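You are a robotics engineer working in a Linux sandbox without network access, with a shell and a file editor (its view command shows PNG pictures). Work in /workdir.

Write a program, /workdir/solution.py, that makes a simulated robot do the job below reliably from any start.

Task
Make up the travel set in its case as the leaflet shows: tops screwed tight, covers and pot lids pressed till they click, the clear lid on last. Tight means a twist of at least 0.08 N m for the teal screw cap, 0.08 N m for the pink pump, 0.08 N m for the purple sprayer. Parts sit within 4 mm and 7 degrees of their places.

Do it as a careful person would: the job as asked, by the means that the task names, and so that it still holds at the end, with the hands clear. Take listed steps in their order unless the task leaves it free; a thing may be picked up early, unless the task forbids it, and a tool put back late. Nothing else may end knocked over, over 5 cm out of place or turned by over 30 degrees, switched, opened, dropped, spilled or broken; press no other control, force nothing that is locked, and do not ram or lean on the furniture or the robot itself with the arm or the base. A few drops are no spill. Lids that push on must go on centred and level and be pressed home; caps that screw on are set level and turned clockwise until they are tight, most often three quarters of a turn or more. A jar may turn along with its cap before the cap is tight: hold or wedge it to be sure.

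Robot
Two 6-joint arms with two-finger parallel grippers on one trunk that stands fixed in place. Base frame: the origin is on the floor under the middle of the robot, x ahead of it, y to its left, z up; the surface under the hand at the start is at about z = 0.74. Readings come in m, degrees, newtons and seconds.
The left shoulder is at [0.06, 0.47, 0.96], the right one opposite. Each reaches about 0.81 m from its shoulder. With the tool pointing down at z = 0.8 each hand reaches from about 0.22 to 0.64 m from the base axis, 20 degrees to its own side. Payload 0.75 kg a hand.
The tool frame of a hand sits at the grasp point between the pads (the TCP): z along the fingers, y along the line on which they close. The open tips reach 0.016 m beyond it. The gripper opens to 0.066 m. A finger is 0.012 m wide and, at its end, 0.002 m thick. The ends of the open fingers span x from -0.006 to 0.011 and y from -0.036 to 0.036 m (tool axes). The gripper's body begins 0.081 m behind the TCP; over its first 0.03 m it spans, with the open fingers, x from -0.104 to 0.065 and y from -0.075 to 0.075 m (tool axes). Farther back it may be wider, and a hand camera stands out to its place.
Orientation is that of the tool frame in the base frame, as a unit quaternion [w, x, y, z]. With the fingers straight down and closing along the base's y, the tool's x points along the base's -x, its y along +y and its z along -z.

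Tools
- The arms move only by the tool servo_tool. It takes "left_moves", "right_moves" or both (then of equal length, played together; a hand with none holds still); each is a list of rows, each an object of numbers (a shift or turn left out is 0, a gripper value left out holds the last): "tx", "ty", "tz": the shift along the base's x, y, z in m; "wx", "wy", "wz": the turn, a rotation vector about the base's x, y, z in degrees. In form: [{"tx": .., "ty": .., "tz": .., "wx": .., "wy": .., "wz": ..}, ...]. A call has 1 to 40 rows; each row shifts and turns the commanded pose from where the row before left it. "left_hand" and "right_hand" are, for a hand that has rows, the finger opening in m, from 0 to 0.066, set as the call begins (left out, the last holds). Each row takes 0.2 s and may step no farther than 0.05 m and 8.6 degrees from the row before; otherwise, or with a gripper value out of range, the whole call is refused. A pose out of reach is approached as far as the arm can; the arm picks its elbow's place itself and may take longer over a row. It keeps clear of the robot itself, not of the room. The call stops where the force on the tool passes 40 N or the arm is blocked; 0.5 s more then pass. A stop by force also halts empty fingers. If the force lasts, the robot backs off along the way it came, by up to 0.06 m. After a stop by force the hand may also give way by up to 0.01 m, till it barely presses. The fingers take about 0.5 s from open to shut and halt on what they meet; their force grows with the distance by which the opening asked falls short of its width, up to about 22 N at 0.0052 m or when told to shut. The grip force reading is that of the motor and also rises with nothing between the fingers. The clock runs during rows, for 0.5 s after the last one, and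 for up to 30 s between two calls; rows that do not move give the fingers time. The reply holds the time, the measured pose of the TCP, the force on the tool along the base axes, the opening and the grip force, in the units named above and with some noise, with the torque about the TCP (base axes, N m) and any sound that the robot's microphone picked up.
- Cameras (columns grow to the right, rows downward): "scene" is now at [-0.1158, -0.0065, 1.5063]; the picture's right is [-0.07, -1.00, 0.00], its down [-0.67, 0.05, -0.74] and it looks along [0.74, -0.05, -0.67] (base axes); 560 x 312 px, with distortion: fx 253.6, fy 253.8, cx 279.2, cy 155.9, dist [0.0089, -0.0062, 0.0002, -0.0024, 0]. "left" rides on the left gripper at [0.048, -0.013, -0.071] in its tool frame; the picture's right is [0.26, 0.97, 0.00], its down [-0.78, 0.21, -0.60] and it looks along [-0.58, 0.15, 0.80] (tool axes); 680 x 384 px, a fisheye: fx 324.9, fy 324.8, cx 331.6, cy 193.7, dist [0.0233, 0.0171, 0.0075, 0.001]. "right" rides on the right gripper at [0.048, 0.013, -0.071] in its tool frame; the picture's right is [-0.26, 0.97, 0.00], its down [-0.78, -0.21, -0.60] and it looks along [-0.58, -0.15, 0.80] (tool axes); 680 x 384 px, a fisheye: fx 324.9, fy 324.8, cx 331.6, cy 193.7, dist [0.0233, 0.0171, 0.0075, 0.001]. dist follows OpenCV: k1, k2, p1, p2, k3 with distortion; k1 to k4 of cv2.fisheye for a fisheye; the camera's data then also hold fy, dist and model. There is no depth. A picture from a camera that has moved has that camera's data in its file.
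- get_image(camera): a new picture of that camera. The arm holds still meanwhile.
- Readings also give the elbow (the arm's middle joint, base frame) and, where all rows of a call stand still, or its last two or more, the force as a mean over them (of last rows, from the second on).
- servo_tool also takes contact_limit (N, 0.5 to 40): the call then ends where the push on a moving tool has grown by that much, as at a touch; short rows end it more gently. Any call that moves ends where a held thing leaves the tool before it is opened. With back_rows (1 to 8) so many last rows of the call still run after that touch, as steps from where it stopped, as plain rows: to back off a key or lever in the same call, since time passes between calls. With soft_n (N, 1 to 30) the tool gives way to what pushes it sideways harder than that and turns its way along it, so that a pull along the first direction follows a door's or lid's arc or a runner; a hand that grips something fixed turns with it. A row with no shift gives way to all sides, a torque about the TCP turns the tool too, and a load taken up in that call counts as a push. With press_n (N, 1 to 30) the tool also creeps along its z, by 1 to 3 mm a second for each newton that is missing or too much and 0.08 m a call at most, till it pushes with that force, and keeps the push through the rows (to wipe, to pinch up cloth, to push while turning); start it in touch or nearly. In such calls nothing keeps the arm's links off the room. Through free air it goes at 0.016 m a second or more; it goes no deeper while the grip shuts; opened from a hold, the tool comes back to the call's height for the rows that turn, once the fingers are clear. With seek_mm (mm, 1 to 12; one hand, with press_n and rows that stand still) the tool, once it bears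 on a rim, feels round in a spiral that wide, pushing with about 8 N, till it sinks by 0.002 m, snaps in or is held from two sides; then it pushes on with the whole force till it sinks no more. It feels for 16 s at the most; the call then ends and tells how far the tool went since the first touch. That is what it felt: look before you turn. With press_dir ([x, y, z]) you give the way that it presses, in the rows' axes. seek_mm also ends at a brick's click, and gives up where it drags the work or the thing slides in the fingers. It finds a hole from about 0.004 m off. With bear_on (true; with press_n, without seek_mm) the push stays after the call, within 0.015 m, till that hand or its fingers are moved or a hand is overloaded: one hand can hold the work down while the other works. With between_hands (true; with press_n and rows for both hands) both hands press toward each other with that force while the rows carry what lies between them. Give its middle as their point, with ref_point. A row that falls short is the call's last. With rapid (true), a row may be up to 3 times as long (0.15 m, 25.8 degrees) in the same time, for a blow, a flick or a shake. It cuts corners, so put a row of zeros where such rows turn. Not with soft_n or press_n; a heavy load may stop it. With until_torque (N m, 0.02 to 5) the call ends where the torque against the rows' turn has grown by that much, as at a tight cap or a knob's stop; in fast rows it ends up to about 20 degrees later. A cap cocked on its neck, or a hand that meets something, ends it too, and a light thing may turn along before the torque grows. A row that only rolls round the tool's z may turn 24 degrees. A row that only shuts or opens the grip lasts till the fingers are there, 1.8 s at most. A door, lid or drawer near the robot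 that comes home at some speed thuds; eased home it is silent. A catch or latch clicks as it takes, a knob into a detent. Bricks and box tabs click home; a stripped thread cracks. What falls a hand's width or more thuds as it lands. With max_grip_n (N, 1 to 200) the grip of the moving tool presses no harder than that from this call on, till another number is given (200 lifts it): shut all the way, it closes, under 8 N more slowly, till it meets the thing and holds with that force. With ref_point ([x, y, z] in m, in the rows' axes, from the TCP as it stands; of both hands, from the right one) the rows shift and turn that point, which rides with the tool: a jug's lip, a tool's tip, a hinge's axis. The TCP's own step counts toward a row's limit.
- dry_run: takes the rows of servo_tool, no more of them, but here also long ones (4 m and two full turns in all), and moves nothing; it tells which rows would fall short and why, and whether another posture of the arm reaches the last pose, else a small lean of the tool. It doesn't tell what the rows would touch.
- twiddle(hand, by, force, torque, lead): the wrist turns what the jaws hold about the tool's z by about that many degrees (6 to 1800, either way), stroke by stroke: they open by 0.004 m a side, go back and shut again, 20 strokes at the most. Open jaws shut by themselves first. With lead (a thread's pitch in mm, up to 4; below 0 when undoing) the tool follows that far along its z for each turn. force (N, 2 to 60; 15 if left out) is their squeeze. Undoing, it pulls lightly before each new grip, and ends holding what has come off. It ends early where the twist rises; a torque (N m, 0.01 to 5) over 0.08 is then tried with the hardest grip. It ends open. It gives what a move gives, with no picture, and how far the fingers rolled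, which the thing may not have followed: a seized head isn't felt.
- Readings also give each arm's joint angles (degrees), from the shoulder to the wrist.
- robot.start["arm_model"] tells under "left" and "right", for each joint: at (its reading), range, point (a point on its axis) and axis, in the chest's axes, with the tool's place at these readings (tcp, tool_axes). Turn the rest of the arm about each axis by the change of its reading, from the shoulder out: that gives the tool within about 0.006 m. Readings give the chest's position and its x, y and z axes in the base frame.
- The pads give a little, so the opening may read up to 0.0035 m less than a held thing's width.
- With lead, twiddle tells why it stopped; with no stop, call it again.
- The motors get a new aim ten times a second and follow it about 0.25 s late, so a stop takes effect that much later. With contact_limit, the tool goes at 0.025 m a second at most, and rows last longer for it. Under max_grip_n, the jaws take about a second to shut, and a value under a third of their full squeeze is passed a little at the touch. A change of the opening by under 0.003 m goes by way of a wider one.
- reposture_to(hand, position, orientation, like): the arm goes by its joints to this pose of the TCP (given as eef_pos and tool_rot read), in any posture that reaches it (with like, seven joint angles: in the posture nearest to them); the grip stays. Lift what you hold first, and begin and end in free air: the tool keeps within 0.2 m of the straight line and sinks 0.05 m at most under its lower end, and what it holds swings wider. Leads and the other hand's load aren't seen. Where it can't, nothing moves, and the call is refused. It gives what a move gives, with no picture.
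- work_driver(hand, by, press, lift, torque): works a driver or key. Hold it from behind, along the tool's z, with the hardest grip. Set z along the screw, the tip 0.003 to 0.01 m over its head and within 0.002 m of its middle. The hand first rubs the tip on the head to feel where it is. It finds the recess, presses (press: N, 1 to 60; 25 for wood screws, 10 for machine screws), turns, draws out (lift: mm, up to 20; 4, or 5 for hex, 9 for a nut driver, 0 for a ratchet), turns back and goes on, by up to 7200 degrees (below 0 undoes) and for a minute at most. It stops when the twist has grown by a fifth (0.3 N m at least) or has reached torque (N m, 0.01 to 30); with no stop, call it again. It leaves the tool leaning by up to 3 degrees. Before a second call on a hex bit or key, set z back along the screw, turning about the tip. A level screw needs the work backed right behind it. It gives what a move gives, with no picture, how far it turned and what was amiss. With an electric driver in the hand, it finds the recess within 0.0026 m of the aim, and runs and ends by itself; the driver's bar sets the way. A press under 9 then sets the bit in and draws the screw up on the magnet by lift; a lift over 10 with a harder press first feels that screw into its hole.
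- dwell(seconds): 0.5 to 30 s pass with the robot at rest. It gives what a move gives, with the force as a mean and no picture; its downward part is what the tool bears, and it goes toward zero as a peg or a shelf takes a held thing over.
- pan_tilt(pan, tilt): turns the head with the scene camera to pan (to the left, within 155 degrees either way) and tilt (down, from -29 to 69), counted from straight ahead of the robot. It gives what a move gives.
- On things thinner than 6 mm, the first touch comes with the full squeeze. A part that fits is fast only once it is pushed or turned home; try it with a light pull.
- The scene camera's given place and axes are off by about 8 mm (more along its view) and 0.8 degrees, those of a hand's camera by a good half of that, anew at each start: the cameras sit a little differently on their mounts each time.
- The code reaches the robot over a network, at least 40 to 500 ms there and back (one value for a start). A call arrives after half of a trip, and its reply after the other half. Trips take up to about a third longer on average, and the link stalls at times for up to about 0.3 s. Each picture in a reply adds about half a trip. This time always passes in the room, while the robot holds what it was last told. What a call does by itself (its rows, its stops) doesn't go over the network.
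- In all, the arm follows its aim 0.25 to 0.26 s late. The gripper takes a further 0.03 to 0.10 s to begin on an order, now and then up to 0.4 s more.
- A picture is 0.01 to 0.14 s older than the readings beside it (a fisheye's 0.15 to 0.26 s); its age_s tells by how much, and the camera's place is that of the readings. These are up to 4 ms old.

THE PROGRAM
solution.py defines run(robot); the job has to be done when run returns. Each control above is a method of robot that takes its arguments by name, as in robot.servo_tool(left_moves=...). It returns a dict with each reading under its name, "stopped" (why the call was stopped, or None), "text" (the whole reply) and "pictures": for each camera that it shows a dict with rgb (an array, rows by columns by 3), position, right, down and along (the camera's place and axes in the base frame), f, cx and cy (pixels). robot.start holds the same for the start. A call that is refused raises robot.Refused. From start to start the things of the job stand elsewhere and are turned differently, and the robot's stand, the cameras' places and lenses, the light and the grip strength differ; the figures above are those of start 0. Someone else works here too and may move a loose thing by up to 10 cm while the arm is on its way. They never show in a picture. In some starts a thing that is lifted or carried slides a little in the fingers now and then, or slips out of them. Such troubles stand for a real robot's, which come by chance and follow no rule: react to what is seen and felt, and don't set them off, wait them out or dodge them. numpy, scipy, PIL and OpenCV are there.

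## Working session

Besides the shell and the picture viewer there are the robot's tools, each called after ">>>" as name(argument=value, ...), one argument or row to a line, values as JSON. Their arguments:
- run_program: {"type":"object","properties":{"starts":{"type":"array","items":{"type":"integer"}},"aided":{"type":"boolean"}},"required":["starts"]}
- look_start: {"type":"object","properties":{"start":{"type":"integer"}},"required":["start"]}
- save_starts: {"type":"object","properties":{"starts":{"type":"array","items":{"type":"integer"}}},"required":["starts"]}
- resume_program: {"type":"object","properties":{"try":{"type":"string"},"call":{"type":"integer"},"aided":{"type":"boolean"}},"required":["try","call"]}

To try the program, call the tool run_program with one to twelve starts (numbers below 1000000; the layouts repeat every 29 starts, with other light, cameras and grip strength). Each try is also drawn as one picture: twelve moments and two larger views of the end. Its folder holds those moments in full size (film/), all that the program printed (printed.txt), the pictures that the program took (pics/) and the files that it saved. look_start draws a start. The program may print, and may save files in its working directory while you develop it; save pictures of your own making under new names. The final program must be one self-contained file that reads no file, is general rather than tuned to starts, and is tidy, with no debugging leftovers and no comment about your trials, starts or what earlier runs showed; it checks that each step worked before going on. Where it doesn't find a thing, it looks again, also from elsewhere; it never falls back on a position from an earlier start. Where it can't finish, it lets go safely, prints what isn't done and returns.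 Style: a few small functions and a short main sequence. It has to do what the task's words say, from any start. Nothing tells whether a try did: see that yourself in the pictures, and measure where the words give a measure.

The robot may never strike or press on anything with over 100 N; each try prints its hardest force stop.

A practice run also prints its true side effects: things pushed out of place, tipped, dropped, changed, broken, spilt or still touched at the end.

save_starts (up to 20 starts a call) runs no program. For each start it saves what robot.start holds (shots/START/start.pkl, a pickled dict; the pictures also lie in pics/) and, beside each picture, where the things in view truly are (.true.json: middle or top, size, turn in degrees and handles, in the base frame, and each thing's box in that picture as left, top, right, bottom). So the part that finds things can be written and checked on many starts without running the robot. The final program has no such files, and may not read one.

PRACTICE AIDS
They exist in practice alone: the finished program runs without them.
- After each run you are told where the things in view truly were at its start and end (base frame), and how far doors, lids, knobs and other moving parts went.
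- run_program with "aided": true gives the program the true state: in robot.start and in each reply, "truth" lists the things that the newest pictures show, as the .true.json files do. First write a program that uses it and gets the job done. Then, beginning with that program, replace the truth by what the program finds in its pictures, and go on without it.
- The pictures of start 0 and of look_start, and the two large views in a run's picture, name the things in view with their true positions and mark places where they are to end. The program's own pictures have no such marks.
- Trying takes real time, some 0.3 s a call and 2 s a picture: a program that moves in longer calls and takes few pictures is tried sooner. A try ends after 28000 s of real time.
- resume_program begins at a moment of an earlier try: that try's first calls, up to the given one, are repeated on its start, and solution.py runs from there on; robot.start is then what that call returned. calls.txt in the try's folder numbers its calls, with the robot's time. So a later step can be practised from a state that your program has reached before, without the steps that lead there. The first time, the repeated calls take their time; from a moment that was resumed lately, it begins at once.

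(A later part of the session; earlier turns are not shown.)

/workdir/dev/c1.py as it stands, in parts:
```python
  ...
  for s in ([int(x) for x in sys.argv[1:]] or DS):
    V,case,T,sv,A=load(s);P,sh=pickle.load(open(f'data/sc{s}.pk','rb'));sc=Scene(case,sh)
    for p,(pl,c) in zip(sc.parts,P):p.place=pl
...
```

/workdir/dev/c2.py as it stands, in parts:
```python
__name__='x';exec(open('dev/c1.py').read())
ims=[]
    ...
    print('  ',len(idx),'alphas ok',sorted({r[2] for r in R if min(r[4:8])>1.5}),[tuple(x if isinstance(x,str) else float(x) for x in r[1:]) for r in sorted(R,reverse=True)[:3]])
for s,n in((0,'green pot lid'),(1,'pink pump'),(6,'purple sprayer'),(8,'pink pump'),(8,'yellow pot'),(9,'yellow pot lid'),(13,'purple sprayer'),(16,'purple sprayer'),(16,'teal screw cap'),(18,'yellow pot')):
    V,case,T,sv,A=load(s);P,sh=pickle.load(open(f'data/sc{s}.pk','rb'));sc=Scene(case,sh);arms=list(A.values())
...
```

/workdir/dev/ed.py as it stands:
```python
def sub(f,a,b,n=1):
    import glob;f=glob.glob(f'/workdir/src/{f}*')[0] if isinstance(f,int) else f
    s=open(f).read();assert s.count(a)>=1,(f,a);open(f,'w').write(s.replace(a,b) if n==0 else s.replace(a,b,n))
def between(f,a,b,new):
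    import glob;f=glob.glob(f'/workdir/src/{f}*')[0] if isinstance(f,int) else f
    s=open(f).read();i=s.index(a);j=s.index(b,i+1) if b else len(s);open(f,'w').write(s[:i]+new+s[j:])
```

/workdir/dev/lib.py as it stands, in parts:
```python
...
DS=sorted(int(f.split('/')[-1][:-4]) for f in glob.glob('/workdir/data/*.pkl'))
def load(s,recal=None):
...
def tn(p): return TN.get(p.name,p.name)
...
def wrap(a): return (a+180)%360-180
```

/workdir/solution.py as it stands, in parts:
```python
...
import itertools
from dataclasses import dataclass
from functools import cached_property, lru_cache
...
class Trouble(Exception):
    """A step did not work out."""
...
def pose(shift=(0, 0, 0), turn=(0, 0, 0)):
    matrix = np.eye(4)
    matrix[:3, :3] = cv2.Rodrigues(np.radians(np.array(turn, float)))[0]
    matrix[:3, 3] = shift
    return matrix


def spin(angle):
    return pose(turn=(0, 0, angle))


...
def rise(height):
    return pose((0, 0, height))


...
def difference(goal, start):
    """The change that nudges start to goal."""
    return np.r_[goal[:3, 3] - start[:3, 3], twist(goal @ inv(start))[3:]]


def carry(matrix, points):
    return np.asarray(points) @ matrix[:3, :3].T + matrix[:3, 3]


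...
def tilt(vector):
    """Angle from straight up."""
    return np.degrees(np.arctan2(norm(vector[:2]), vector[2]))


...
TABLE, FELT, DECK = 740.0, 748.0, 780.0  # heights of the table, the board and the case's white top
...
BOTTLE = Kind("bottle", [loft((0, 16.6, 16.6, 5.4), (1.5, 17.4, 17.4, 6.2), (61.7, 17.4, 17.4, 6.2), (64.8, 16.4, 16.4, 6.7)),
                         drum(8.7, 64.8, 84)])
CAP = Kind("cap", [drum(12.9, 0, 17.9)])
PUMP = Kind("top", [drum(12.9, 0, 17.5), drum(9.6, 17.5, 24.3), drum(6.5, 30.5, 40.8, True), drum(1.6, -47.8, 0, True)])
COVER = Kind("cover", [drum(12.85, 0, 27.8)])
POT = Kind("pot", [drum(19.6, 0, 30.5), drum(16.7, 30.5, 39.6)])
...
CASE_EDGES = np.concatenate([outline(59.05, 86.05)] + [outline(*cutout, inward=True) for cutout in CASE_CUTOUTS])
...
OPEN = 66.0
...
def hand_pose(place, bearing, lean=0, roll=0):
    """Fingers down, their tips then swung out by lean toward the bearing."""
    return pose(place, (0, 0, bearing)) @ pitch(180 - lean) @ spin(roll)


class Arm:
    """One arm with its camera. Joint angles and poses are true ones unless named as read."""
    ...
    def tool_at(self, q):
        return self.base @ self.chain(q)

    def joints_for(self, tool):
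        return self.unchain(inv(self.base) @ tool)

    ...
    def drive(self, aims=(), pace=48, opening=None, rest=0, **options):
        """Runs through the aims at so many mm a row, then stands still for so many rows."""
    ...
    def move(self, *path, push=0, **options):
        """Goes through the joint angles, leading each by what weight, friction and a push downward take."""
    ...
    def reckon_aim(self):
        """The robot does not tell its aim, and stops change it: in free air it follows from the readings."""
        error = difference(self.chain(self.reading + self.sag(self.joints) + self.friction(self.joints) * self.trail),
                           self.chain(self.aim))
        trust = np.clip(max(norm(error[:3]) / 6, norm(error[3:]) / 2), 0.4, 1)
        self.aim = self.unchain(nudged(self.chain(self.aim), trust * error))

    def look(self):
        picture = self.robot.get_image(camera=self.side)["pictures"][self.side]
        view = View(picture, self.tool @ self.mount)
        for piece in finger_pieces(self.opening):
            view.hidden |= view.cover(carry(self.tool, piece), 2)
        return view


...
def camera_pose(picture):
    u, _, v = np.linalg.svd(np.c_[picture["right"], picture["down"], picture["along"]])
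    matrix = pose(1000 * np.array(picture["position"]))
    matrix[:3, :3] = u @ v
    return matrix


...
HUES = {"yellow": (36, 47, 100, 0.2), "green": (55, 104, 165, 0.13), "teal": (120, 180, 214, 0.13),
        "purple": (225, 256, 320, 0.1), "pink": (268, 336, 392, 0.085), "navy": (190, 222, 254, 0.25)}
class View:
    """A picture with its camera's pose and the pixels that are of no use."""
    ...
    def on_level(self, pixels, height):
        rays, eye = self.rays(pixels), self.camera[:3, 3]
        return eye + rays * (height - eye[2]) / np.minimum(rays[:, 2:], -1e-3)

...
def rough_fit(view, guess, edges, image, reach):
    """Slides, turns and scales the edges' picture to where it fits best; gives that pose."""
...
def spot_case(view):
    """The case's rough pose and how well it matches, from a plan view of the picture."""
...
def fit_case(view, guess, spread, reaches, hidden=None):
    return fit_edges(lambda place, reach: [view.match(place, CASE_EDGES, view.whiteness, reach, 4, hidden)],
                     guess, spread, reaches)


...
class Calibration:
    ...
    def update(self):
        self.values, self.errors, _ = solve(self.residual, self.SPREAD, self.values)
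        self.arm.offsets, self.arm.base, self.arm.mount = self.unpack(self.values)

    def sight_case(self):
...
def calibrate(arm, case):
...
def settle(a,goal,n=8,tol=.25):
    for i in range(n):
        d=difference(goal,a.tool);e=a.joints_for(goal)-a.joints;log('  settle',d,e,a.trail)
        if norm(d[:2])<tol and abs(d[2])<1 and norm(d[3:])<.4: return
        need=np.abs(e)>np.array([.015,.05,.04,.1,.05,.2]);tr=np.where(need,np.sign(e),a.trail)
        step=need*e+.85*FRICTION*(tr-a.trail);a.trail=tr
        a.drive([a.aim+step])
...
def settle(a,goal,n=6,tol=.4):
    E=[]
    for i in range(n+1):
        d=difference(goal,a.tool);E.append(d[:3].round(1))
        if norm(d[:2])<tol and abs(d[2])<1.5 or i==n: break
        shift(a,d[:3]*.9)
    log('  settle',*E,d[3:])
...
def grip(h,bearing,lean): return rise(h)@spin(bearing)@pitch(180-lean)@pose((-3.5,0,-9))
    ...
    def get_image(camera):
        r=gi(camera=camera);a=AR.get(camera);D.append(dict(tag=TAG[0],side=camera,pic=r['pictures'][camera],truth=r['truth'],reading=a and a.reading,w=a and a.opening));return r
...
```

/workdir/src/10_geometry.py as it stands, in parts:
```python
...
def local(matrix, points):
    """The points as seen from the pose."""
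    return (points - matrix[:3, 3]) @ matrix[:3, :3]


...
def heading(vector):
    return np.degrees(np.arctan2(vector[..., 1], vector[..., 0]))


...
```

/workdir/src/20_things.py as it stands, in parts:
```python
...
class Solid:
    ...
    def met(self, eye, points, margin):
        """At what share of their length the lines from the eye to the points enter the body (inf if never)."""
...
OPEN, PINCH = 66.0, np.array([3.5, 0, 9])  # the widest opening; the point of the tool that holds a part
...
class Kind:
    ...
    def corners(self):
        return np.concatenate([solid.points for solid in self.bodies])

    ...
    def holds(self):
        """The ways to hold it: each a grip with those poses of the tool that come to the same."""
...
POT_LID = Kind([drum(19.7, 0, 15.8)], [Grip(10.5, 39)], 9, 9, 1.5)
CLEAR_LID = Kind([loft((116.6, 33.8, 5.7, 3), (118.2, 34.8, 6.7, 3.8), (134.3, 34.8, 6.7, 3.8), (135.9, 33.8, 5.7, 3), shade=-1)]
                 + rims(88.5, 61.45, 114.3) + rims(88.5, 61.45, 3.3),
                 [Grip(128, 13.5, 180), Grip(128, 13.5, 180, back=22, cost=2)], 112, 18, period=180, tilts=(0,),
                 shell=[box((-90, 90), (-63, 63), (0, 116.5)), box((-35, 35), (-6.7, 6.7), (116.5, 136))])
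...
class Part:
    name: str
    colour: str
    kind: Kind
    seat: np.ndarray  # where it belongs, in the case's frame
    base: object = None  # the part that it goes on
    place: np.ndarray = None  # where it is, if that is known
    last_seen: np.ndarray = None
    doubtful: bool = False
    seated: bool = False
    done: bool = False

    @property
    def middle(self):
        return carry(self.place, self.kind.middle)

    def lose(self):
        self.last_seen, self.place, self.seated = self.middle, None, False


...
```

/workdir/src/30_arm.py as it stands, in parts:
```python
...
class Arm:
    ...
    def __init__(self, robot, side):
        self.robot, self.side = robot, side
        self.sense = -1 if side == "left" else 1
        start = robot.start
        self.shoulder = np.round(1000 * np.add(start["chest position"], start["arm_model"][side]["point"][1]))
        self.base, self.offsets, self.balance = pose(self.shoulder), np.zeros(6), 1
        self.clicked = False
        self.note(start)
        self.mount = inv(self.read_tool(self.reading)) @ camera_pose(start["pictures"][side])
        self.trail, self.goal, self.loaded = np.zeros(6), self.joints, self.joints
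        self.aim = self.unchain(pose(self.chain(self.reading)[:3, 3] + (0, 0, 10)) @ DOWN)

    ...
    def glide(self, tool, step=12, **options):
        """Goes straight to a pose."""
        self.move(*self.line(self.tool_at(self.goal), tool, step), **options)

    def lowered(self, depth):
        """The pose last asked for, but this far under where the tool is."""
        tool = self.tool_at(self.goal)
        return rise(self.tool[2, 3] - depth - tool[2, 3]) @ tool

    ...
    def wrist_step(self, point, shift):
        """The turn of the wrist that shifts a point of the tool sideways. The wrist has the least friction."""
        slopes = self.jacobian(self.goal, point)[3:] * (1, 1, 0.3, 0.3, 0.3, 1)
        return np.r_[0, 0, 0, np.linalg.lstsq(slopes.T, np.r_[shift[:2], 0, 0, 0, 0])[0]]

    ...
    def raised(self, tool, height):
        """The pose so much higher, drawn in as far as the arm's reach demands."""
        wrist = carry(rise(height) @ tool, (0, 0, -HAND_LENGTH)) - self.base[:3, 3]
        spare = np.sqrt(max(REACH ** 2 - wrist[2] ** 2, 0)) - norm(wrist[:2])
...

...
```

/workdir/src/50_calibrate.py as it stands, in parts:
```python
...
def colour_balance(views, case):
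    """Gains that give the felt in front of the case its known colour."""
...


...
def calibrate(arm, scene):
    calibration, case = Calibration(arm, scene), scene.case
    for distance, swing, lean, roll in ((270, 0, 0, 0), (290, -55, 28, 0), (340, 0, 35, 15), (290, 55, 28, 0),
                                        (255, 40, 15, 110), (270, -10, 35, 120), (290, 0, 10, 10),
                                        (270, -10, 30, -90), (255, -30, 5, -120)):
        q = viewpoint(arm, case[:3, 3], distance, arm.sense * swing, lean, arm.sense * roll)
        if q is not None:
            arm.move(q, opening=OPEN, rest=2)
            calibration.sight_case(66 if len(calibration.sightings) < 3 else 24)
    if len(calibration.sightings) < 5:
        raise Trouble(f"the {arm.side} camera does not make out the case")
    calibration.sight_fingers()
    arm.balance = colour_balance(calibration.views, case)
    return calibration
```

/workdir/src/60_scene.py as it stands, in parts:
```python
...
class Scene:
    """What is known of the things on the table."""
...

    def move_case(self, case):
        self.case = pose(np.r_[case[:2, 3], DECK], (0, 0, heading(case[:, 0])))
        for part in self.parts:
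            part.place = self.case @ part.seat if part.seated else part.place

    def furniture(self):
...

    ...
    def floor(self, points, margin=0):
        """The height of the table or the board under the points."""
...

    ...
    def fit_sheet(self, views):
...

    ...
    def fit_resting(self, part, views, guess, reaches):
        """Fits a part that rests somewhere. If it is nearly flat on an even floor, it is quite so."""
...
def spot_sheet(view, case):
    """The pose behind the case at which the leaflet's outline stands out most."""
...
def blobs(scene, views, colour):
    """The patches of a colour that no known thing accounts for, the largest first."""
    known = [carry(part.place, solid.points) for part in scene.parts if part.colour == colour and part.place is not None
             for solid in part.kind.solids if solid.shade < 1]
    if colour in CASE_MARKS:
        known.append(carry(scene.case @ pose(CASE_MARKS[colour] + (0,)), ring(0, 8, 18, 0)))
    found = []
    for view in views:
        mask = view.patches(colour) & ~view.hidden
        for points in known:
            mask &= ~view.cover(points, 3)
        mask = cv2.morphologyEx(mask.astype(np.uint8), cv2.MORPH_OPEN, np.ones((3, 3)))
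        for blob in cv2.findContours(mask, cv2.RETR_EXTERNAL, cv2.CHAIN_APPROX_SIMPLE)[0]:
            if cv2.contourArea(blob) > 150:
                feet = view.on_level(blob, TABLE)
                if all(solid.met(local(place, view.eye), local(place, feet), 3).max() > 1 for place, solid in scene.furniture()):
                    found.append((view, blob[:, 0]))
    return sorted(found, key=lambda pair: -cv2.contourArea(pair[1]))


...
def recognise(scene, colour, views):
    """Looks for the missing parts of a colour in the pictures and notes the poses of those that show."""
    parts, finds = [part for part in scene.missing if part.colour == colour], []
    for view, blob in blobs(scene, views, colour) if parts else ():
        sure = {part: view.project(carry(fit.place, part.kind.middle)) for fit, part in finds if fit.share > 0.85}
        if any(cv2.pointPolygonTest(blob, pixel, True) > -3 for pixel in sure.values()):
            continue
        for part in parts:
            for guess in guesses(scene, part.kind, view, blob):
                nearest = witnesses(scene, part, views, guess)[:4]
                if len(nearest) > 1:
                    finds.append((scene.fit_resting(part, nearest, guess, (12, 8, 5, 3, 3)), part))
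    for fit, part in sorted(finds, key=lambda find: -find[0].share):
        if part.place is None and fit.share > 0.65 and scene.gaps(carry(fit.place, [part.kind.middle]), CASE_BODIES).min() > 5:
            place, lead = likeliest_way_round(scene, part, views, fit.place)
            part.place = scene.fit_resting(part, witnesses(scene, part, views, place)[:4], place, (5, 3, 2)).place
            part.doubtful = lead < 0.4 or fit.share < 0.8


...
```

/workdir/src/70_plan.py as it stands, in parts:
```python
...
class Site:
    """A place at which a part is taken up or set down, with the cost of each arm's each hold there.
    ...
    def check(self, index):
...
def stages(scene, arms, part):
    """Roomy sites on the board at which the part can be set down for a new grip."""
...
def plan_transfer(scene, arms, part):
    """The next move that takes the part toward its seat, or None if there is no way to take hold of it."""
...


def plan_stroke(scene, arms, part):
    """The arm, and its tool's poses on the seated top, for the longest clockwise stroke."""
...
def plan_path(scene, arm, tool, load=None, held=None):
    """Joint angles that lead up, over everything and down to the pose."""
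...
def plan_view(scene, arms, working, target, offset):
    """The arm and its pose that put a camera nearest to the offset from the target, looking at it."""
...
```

View /workdir/v/a.png

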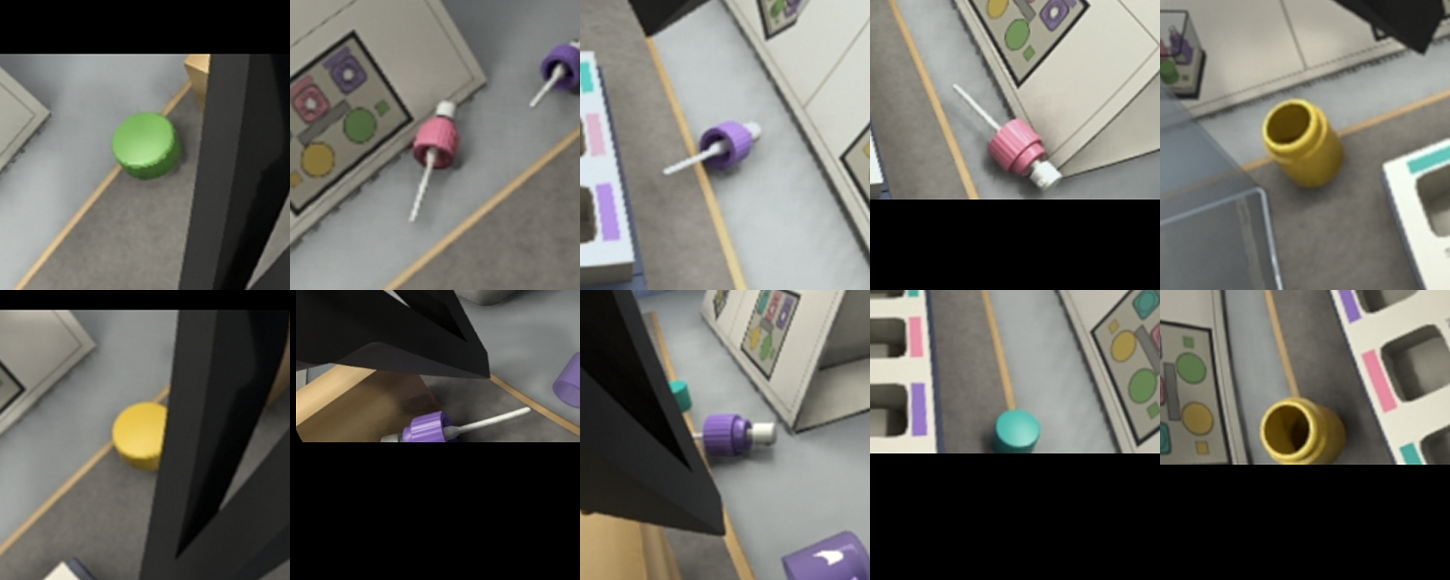

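```bash
cd /workdir && cat > dev/c3.py <<'E'
__name__='x';exec(open('dev/c1.py').read())
for s in DS:
    V,case,T,sv,A=load(s);P,sh=pickle.load(open(f'data/sc{s}.pk','rb'));sc=Scene(case,sh);arms=list(A.values())
    for p,(pl,c) in zip(sc.parts,P):p.place=pl
    print(s,[(p.name[:8],T[tn(p)]['tilt'],round(wrap(heading(p.place[:,2])-T[tn(p)]['yaw']))) for p in sc.parts if p.place is not None and T[tn(p)]['tilt']>5])
    n={9:'yellow pot lid',16:'purple sprayer'}.get(s)
    if n:
        p=[p for p in sc.parts if p.name==n][0]
        for q in sc.parts[:sc.parts.index(p)]:q.seated=True
        sc.move_case(case)
        S=Site(sc,arms,p,case@p.seat,p.kind.lead+6);I=list(map(tuple,np.argwhere(S.costs<np.inf)))
        for i in I:S.check(i)
        al=lambda w:round(np.degrees(np.arctan2(-p.kind.holds[1][w,0,2,0],-p.kind.holds[1][w,0,2,2])))
        print('  target',[(int(a),al(w)) for a,w in np.argwhere(S.costs.min(2)<np.inf)])
        print('  stages',[(S.tools[0,0,:2,3].round().tolist(),(S.costs<np.inf).sum((1,2)).tolist()) for S in stages(sc,arms,p)][:9],sc.parts[-1].middle)
E
python dev/c3.py
```

```text
0 [('pink pum', 88, -91), ('purple s', 88, -90)]
1 [('purple b', 90, 0), ('pink pum', 89, -91), ('purple s', 105, 89), ('green po', 13, 2)]
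6 [('pink bot', 90, 90), ('teal scr', 28, 113), ('pink pum', 90, 90), ('purple s', 105, 37)]
8 [('purple b', 90, -179), ('pink pum', 90, 89), ('purple s', 88, -90), ('pink cov', 90, -89), ('green po', 23, 78)]
9 [('purple s', 88, -91), ('pink cov', 90, -89)]
  target [(0, -60), (0, -50), (0, -40), (0, -30), (0, -20), (0, -10), (0, 0), (0, 10), (0, 20), (0, 30), (0, 40), (0, 50), (0, 60), (0, 70), (1, -60), (1, -50), (1, 50), (1, 60)]
  stages [([344.0, -28.0], [145, 171]), ([333.0, -28.0], [30, 37]), ([335.0, -31.0], [36, 28]), ([338.0, -33.0], [32, 29]), ([341.0, -31.0], [29, 43]), ([343.0, -28.0], [41, 47]), ([341.0, -25.0], [30, 31]), ([338.0, -23.0], [25, 39]), ([335.0, -25.0], [21, 47])] [517.32 449.47 874.23]
13 [('pink bot', 90, 89), ('pink pum', 88, -90), ('purple s', 88, -90), ('purple c', 90, 90), ('yellow p', 25, -113), ('yellow p', 15, 166)]
14 [('purple b', 90, -90), ('teal scr', 90, -90), ('pink pum', 88, -90), ('purple s', 88, -89), ('green po', 18, -42)]
16 [('purple b', 90, 0), ('pink pum', 88, -91), ('purple s', 90, -90), ('pink cov', 90, 90), ('purple c', 89, -90), ('yellow p', 21, 166)]
  target [(0, -70), (0, -60), (0, -50), (0, -40), (0, -30), (0, -20), (0, -10), (0, 20), (0, 30), (0, 40), (0, 50), (0, 60), (0, 70), (1, -70), (1, -60), (1, -50), (1, -40), (1, -30), (1, -20), (1, 20), (1, 30), (1, 40), (1, 50), (1, 60), (1, 70)]
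  stages [([400.0, -120.0], [50, 238]), ([389.0, -120.0], [0, 30]), ([391.0, -123.0], [0, 16]), ([394.0, -125.0], [10, 30]), ([397.0, -123.0], [12, 41]), ([399.0, -120.0], [5, 41]), ([397.0, -117.0], [0, 30]), ([394.0, -115.0], [0, 40]), ([391.0, -117.0], [0, 41])] [463.85 314.66 874.24]
18 [('teal scr', 89, -151), ('pink pum', 88, -90), ('purple s', 105, -93), ('pink cov', 89, 88), ('yellow p', 20, -111), ('green po', 14, -61)]
21 [('pink pum', 88, -90), ('purple s', 88, -89), ('pink cov', 89, -89), ('yellow p', 17, -4)]
25 [('purple b', 90, 90), ('pink pum', 105, -94), ('purple s', 88, -90)]
```

```bash
cd /workdir && cat > src/80_look.py <<'E'
# ---------------------------------------------------------------- moving about and looking

class Scout:
    """Moves the arms about the table, one at a time, and finds the things on it."""

    def __init__(self, robot):
        self.robot, self.arms = robot, [Arm(robot, side) for side in ("left", "right")]
        self.arm = self.arms[0]  # the one at work
        self.scene, self.load, self.held = None, None, None  # the part in its hand, and that part's pose from the tool

    def travel(self, arm, tool, **options):
        if arm is not self.arm:
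            self.withdraw()
        self.arm = arm
        arm.move(*plan_path(self.scene, arm, tool, self.load, self.held), pace=36 if self.load else 48, **options)
        arm.reckon_aim()

    def withdraw(self):
        self.travel(self.arm, self.arm.rest)

    def look_at(self, target, offset):
        """Takes a camera to about that offset from the target."""
        self.travel(*plan_view(self.scene, self.arms, self.arm, target, offset), opening=2, rest=2)

    def look_round(self, target, yaw=0):
        views = []
        for side in range(4):
            self.look_at(target, carry(spin(yaw + 90 * side), (120, 0, 200)))
            views.append(self.arm.look())
        return views

    def find_case(self):
        for arm in self.arms:
            arm.move(arm.joints_for(arm.rest))
        for pan, down in ((0, 52), (12, 48), (-12, 48), (0, 42)):
            self.robot.pan_tilt(pan=pan, tilt=down)
            picture = self.robot.get_image(camera="scene")["pictures"]["scene"]
            view = View(picture, camera_pose(picture))
            likeness, case = spot_case(view)
            if likeness > 0.5:
                return Scene(case, spot_sheet(view, case))
        raise Trouble("the case is not to be seen")

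    def sweep(self, arm, shift=0):
        """Takes a camera over that arm's half of the table, and yields at each stop."""
        for row, x in enumerate((190, 30, -130)):
            for y in (100, 270, 440)[::(-1) ** row]:
                self.look_at(carry(self.scene.board, (x - shift, -arm.sense * (y + shift), 0)), (0, arm.sense * shift, 290))
                yield

    def get_bearings(self):
        """Finds the case, calibrates both arms by it and takes stock of the table."""
        self.scene, calibrations = self.find_case(), {}
        for arm in self.arms:
            self.travel(arm, arm.rest)
            calibrations[arm] = calibrate(arm, self.scene)
        for arm in reversed(self.arms):
            for _ in self.sweep(arm):
                calibrations[self.arm].sight_case()
        views = [view for calibration in calibrations.values() for view in calibration.views]
        self.scene.fit_sheet(views)
        self.take_stock(views)

    def take_stock(self, views):
        """Tells the missing parts in the pictures, with a closer look at whatever is unclear."""
        scene = self.scene
        for colour in HUES:
            recognise(scene, colour, views)
        for colour in HUES:
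            visited = [np.zeros(3)]
            for view, blob in blobs(scene, views, colour) if scene.lacks(colour) else ():
                spot = view.on_level(blob.mean(axis=0), FELT + (126 if colour == "navy" else 20))[0]
                if scene.lacks(colour) and len(visited) < 4 and norm(visited - spot, axis=1).min() > 80:
                    visited.append(spot)
                    views += self.look_round(spot)
                    recognise(scene, colour, views)
        for part in scene.parts:
            if part.place is not None and part.doubtful:
                views += self.look_round(part.middle, heading(part.place[:, 0 if abs(part.place[2, 2]) > 0.7 else 2]))
                part.lose()
                recognise(scene, part.colour, views)
                part.doubtful = False

    def search(self, part):
        """Looks for a part where it was last, then all over the table."""
        views = []
        if part.last_seen is not None:
            views += self.look_round(part.last_seen)
            self.take_stock(views)
        for shift, arm in itertools.product((0, 70), sorted(self.arms, key=lambda arm: arm is not self.arm)):
            if part.place is None:
                views += [self.arm.look() for _ in self.sweep(arm, shift)]
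                self.take_stock(views)
        if part.place is None:
            raise Trouble(f"the {part.name} is not to be found")


E
python - <<'E'
exec(open('dev/ed.py').read())
sub(60,'''    def move_case''','''    def lacks(self, colour):
        return [part for part in self.missing if part.colour == colour]

    def move_case''')
sub(60,"parts, finds = [part for part in scene.missing if part.colour == colour], []","parts, finds = scene.lacks(colour), []")
sub(30,"        self.clicked = False\n","        self.rest, self.clicked = hand_pose((300, self.shoulder[1], 1040), 0), False\n")
sub(50,'''    arm.balance = colour_balance(calibration.views, case)
''','''    arm.balance = colour_balance(calibration.views, case)
    for view in calibration.views:
        view.rgb *= arm.balance
''')
sub(60,'''                if all(solid.met(local(place, view.eye), local(place, feet), 3).max() > 1 for place, solid in scene.furniture()):
''','''                printed = any(solid.met(local(place, view.eye), local(place, feet), 3).max() < 1 for place, solid in scene.furniture())
                if not printed and scene.floor(feet, 300).max() == FELT:
''')
E
cat > dev/xd.py <<'E'


import pickle,time,os
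np.set_printoptions(precision=1,suppress=True,linewidth=200)
LOG=open('log.txt','a',buffering=1);NOW=[0];TRUTH={};LAST={}
def log(*a): print(f'{NOW[0]:.0f}',*a,file=LOG)
TN={'teal bottle':'teal travel bottle','pink bottle':'pink travel bottle','purple bottle':'purple travel bottle','pink cover':'pink pump cover','purple cover':'purple sprayer cover','yellow pot':'yellow travel pot','green pot':'green travel pot','clear lid':'clear case lid'}
def tn(p): return TN.get(p.name,p.name)
def mid(p,P=None):
    z=p.kind.corners[:,2];return carry(p.place if P is None else P,(0,0,(z.min()+z.max())/2))
class Spy:
    def __init__(s,r): s.r=r;s.start=r.start;s.Refused=r.Refused;s.n=0
    def __getattr__(s,name):
        def call(**k):
            r=getattr(s.r,name)(**k);s.n+=1;NOW[0]=r.get('time_s',NOW[0]);TRUTH.update({t['name']:dict(t,at=NOW[0]) for t in r.get('truth') or ()} if name=='get_image' else {});LAST[name]=r
            x=' | '.join(l for l in r['text'].split('\n') if l and not l.startswith(('time_s','left_','right_','chest','head','truth')) and 'allow a turn' not in l)
            if x and name=='servo_tool':log('   !!',x[:200])
            return r
        return call
def traced(cls,name,show=lambda *a,**k:''):
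    f=getattr(cls,name)
    def g(self,*a,**k):
        log(name,show(self,*a,**k));return f(self,*a,**k)
    setattr(cls,name,g)
traced(Scout,'look_round',lambda s,t,*a:t)
traced(Scout,'take_stock',lambda s,v:f'cpu {time.process_time():.0f}')
def audit(sc):
    W=sc.case@inv(pose(np.r_[np.array(TRUTH['travel case']['centre'][:2])*1000,780],(0,0,TRUTH['travel case']['yaw']+90)))
    for p in sc.parts:
        t=TRUTH.get(tn(p))
        if p.place is None or not t:log(f"  MISSING {p.name}",t and t['centre']);continue
        e=mid(p)-carry(W,np.array(t['centre'])*1000);tl=tilt(p.place[:,2]);dt=abs(tl-t['tilt']);dy=(heading(p.place[:,0])+270-t['yaw'])%360-180 if p.kind is BOTTLE and tl<40 else 0
        if norm(e)>3 or dt>6 or abs(dy)>8:log(f"  OFF {p.name} {e} tilt {t['tilt']} {tl:.0f} dy {dy:.0f}")
def dump(w,name):
    pickle.dump(dict(arms=[{k:v for k,v in vars(a).items() if k!='robot'} for a in w.arms],arm=w.arms.index(w.arm),scene={k:v for k,v in vars(w.scene).items() if k!='parts'},
      parts=[{k:v for k,v in vars(p).items() if k not in('kind','base','seat')} for p in w.scene.parts]),open(name,'wb'))
E
cat > dev/e13.py <<'E'
def run(robot):
    w=Scout(Spy(robot));D=[];look=Arm.look
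    def spylook(a):
        v=look(a);p=dict(LAST['get_image']['pictures'][a.side]);p['rgb']=cv2.imencode('.png',p['rgb'])[1];D.append(dict(side=a.side,pic=p,reading=a.reading,w=a.opening));return v
    Arm.look=spylook
    w.get_bearings();audit(w.scene);dump(w,'state.pkl');log('end cpu',time.process_time());pickle.dump((D,TRUTH),open('views.pkl','wb'))
E
cat src/*.py dev/xd.py dev/e13.py > solution.py; df -h /workdir | tail -1
```

```text
/dev/vda        252G  2.9G   79G   4% /
```

>>> run_program(
  starts=[0],
  aided=true,
)

```text
start 0: the program ran to its end; ended at 167 s after 87 calls; force stops 0; side effects: none; picture: runs/024_start0/film.png
truly, at the start (base frame, m): teal travel bottle middle [0.463, 0.438, 0.79], turned -80.0 degrees; pink travel bottle middle [0.629, 0.371, 0.79], turned 167.0 degrees; purple travel bottle middle [0.366, 0.158, 0.79], turned 123.0 degrees; yellow travel pot middle [0.434, 0.204, 0.768], turned 174.0 degrees; green travel pot middle [0.432, 0.115, 0.768], turned 75.0 degrees; clear case lid middle [0.586, 0.262, 0.816], turned -177.0 degrees; teal screw cap middle [0.45, -0.252, 0.757], turned 24.0 degrees; pink pump middle [0.424, -0.205, 0.76], turned 66.0 degrees; purple sprayer middle [0.419, -0.029, 0.76], turned 45.0 degrees; pink pump cover middle [0.518, -0.069, 0.762], turned -24.0 degrees; purple sprayer cover middle [0.376, -0.214, 0.762], turned 103.0 degrees; yellow pot lid middle [0.513, -0.252, 0.756], turned -134.0 degrees; green pot lid middle [0.646, -0.121, 0.756], turned -42.0 degrees; brown felt board middle [0.505, 0.068, 0.771], turned -90.0 degrees; travel case middle [0.545, 0.068, 0.764], turned -90.0 degrees
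truly, at the end (base frame, m): teal travel bottle middle [0.463, 0.438, 0.79], turned -80.0 degrees; pink travel bottle middle [0.629, 0.371, 0.79], turned 167.0 degrees; purple travel bottle middle [0.366, 0.158, 0.79], turned 123.0 degrees; yellow travel pot middle [0.434, 0.204, 0.768], turned 174.0 degrees; green travel pot middle [0.432, 0.115, 0.768], turned 75.0 degrees; clear case lid middle [0.586, 0.262, 0.816], turned -177.0 degrees; teal screw cap middle [0.45, -0.252, 0.757], turned 24.0 degrees; pink pump middle [0.424, -0.205, 0.76], turned 66.0 degrees; purple sprayer middle [0.419, -0.029, 0.76], turned 45.0 degrees; pink pump cover middle [0.518, -0.069, 0.762], turned -24.0 degrees; purple sprayer cover middle [0.376, -0.214, 0.762], turned 103.0 degrees; yellow pot lid middle [0.513, -0.252, 0.756], turned -134.0 degrees; green pot lid middle [0.646, -0.121, 0.756], turned -42.0 degrees; pink t-shirt middle [0.784, -0.456, 0.781], its own corners (two of the hem, then the upper outer ends) [[0.865, -0.46, 0.745], [0.779, -0.479, 0.746], [0.763, -0.374, 0.755], [0.842, -0.515, 0.75]], the middle of its top edge [0.689, -0.403, 0.746], 16% lying open; small washing tub middle [0.79, -0.452, 0.785], turned 90.0 degrees; brown felt board middle [0.505, 0.068, 0.771], turned -90.0 degrees
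```

```bash
cd /workdir && dev/lg
```

```text
133 take_stock cpu 8
133 look_round [443. -248.2 757.]
166 end cpu 23.387499458
```

```bash
cd /workdir && cat > src/85_work.py <<'E'
# ---------------------------------------------------------------- handling the parts

class Packer(Scout):
    """Carries the parts to their seats and fastens them."""

    def refit(self, part, views):
        """Updates a resting part's pose, or gives it up if it is not there any more."""
        fit = self.scene.fit_resting(part, views, part.place, (16, 10, 6, 3, 3))
        if fit.share < 0.6 or fit.count < 20:
            part.lose()
            raise Trouble(f"the {part.name} is not where it was")
        part.place = fit.place

    def pick(self, part, transfer):
        arm, hold, views = transfer.arm, transfer.hold, []
        self.travel(arm, part.place @ hold @ rise(-90), opening=OPEN, rest=2)
        views.append(arm.look())
        self.refit(part, views)
        arm.glide(part.place @ hold @ rise(-40), step=25, rest=2)
        views.append(arm.look())
        self.refit(part, views)
        arm.glide(part.place @ hold @ rise(-20), opening=transfer.grip.opening)
        arm.reckon_aim()
        arm.glide(part.place @ hold, step=7)
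        arm.settle(part.place @ hold, PINCH, 1.2)
        self.held = inv(arm.tool) @ part.place
        arm.grip(0)
        if abs(arm.opening + 1.5 - transfer.grip.width) > 3:
            raise Trouble(f"the fingers have missed the {part.name}")
        self.load = part
        arm.glide(arm.raised(arm.tool_at(arm.goal), 25))

    def check_hold(self):
        """Measures how the load sits in the fingers. Returns the picture."""
        arm, view = self.arm, self.arm.look()
        fit = self.scene.fit(self.load, [view], arm.tool @ self.held, (2, 1, 2, 1, 4, 1), (18, 10, 6, 3, 3), arm.tool @ pose(PINCH))
        if fit.share < 0.5:
            raise Trouble(f"the {self.load.name} has shifted in the fingers")
        self.load.place, self.held = fit.place, inv(arm.tool) @ fit.place
        return view

    def release(self, opening):
        arm = self.arm
        arm.move(arm.joints)
        arm.grip(opening)
        if self.load:
            self.load.place, self.load = arm.tool @ self.held, None
        arm.glide(arm.tool_at(arm.goal) @ rise(-30))
        arm.glide(arm.tool_at(arm.goal) @ rise(-30), step=15, opening=OPEN, rest=2)

    def set_down(self, place, opening):
        arm = self.arm
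        self.travel(arm, rise(25) @ place @ inv(self.held), rest=2)
        with suppress(Trouble):
            self.check_hold()
        arm.glide(rise(4) @ place @ inv(self.held))
        arm.glide(rise(-1) @ place @ inv(self.held), pace=3)
        self.release(opening)

    def sight_seat(self, part, view):
        """The part's seat as this picture has it."""
        scene, base = self.scene, part.base
        fit = scene.fit_case(view, scene.case, (3, 3, 1, 0.3, 0.3, 2), (10, 6, 3, 2))
        case = fit.place if fit.share > 0.6 and fit.count > 60 else scene.case
        if base:
            fit = scene.fit(base, [view], case @ base.seat, (1.5, 1.5, 0.3, 0.5, 0.5, 0.5), (10, 6, 3, 3))
            if fit.share > 0.6 and fit.count > 25:
                case = fit.place @ inv(base.seat)
        return case @ part.seat

    def wiggle(self, point, size):
        """Rubs a point of the tool to and fro in all directions, under a light push."""
        arm = self.arm
        here = arm.joints_for(arm.lowered(0))
        arm.trail = np.array([0, 1.0, 0, 0, 0, 0])
        arm.move(*[here + arm.wrist_step(point, way * size * spin(75 * k)[:3, 0]) for k in range(6) for way in (1, 1, -1, -1)], here, push=2)

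    def sink(self, tool, point, end, enough):
        """Lowers the tool to a height over a pose, wiggling where it sticks before it is deep enough."""
        arm, sizes = self.arm, [2, 3.5]
        height = arm.tool[2, 3] - tool[2, 3]
        while height > end + 1.2:
            arm.glide(rise(max(height - 7, end - 1)) @ tool, pace=4)
            before, height = height, arm.tool[2, 3] - tool[2, 3]
            if height > before - 2:
                if height < enough or not sizes:
                    break
                self.wiggle(point, sizes.pop(0))
                height = arm.tool[2, 3] - tool[2, 3]
        return height < enough

    def insert(self, part, turn):
        """Lowers the load into or onto its seat, turned so on it. Tells whether it went."""
        arm, kind = self.arm, part.kind
        seat, above = self.scene.case @ part.seat, max(kind.lead + 4, kind.entry + 9)
        self.travel(arm, rise(above + 4) @ seat @ turn @ inv(self.held) @ rise(-25), rest=2)
        tool = self.sight_seat(part, self.check_hold()) @ turn @ inv(self.held)
        arm.glide(rise(above) @ tool, rest=2)
        arm.reckon_aim()
        if kind.lead > kind.entry:
            tip = carry(self.held, (0, 0, kind.corners[:, 2].min()))
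            arm.settle(rise(above) @ tool, tip, 1)
            if not self.sink(tool, tip, kind.entry + 8, kind.entry + 12):
                return False
            arm.drive(rest=1)
        tool = self.sight_seat(part, self.check_hold()) @ turn @ inv(self.held)
        arm.glide(rise(kind.entry + 3) @ tool)
        arm.settle(rise(kind.entry + 3) @ tool, self.held[:3, 3])
        return self.sink(tool, self.held[:3, 3], kind.slack, (kind.entry + kind.slack) / 2)

    def press(self):
        """Pushes down, harder and harder, till there is a click."""
        arm = self.arm
        arm.clicked = False
        for push in (10, 18, 24, 30):
            if not arm.clicked:
                arm.move(arm.joints_for(arm.lowered(0)), push=push)
        return arm.clicked

    def seat(self, part, transfer):
        arm, turn = self.arm, inv(self.scene.case @ part.seat) @ transfer.goal
        for shift in ((0, 0, 0), (1.5, 0, 0), (-1.5, 0, 0)):
            if self.insert(part, pose(shift) @ turn):
                break
            arm.glide(rise(part.kind.lead + 8) @ transfer.goal @ inv(self.held))
        else:
            raise Trouble(f"the {part.name} does not go into its place")
        part.fast = part.kind in (BOTTLE, POT, CLEAR_LID) or part.kind in (COVER, POT_LID) and self.press()
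        self.release(transfer.grip.opening)
        part.seated, part.place = True, self.scene.case @ part.seat

    def screw(self, part):
        """Turns a top clockwise, stroke by stroke, till it twice in a row resists with more than the twist asked for."""
        arm, holds = plan_stroke(self.scene, self.arms, part)
        centre, turned, resisted = part.place, 0, False
        self.travel(arm, centre @ holds[0] @ rise(-45), opening=OPEN, rest=2)
        while not part.fast:
            fit = self.scene.fit(part, [arm.look()], centre @ rise(max(6 - turned / 120, 0)), (3, 3, 0.5, 0.1, 0.1, 0.1), (16, 10, 6, 3, 3))
            if fit.share < 0.5 or turned > 1800:
                raise Trouble(f"the {part.name} does not screw on")
            centre = pose((fit.place - centre)[:3, 3] * (1, 1, 0)) @ centre
            path = arm.joints_for(centre @ holds)
            arm.glide(centre @ holds[0], opening=42)
            arm.settle(centre @ holds[0], PINCH, 1)
            arm.grip(0, force=16 if turned < 900 else 200)
            start = arm.tool
            arm.move(*path[1:], push=3, until_torque=0.1)
            stroke = -difference(arm.tool, start)[5]
            part.fast, resisted, turned = resisted and bool(arm.stopped) and stroke < 25, bool(arm.stopped), turned + stroke
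            if not part.fast:
                arm.move(arm.joints)
                arm.grip(42)
                arm.move(*path[np.abs(path - arm.joints).max(axis=1).argmin()::-1], rest=2)
                arm.reckon_aim()
        self.release(42)

    def find_case_again(self):
        """Notes where the case is now; it is loose."""
        scene = self.scene
        for offset in ((-60, 0, 270), (-30, 0, 340), (-200, 0, 340)):
            self.look_at(scene.case[:3, 3], offset)
            view = self.arm.look()
            for guess in (scene.case, rough_fit(view, scene.case, CASE_EDGES[::3], view.whiteness, 30), spot_case(view)[1]):
                fit = scene.fit_case(view, guess, (10, 10, 10, 3, 3, 5), (6, 4, 3, 2))
                if fit.share > 0.6 and fit.count > 100:
                    return scene.move_case(fit.place)
        raise Trouble("the case is not to be seen")

    def recover(self, part, source, opening):
        """Frees the hand after a mishap, and puts back what it still holds."""
        arm = self.arm
        arm.drive(rest=2)
        if self.load and abs(arm.opening - opening + 13.5) < 8:
            with suppress(Trouble):
                self.set_down(source, opening)
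        if self.load:
            part.place, self.load = arm.tool @ self.held, None
        arm.grip(arm.opening + 12)
        arm.glide(arm.raised(arm.tool, 50))

    def advance(self, part):
        """Does the next thing that the part needs."""
        if part.place is None:
            self.search(part)
        if not part.seated:
            transfer, source = plan_transfer(self.scene, self.arms, part), part.place
            if not transfer:
                raise Trouble(f"there is no way to take hold of the {part.name}")
            try:
                self.pick(part, transfer)
                if transfer.final:
                    self.seat(part, transfer)
                else:
                    self.set_down(transfer.goal, transfer.grip.opening)
            except Trouble:
                self.recover(part, source, transfer.grip.opening)
                if part.place is not None:
                    part.lose()
                raise
        elif part.kind in (CAP, PUMP):
            self.screw(part)
            self.find_case_again()
        else:
            raise Trouble(f"the {part.name} has not clicked")

    def fit_in(self, part):
        for _ in range(12):
            try:
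                self.advance(part)
            except Trouble as trouble:
                print(f"{part.name}: {trouble}")
            if part.fast:
                return
        raise Trouble(f"the {part.name} could not be fitted")


E
cat > src/90_main.py <<'E'
def run(robot):
    packer = Packer(robot)
    packer.get_bearings()
    for part in packer.scene.parts:
        packer.fit_in(part)
    packer.withdraw()
E
python - <<'E'
exec(open('dev/ed.py').read())
sub(10,"from dataclasses","from contextlib import suppress\nfrom dataclasses")
sub(20,"    done: bool = False\n","    fast: bool = False  # screwed tight, clicked home or all the way down\n")
E
cat src/*.py dev/xd.py dev/e13.py > solution.py; python -c "import solution" && rm -f log.txt
```

```text
(no output)
```

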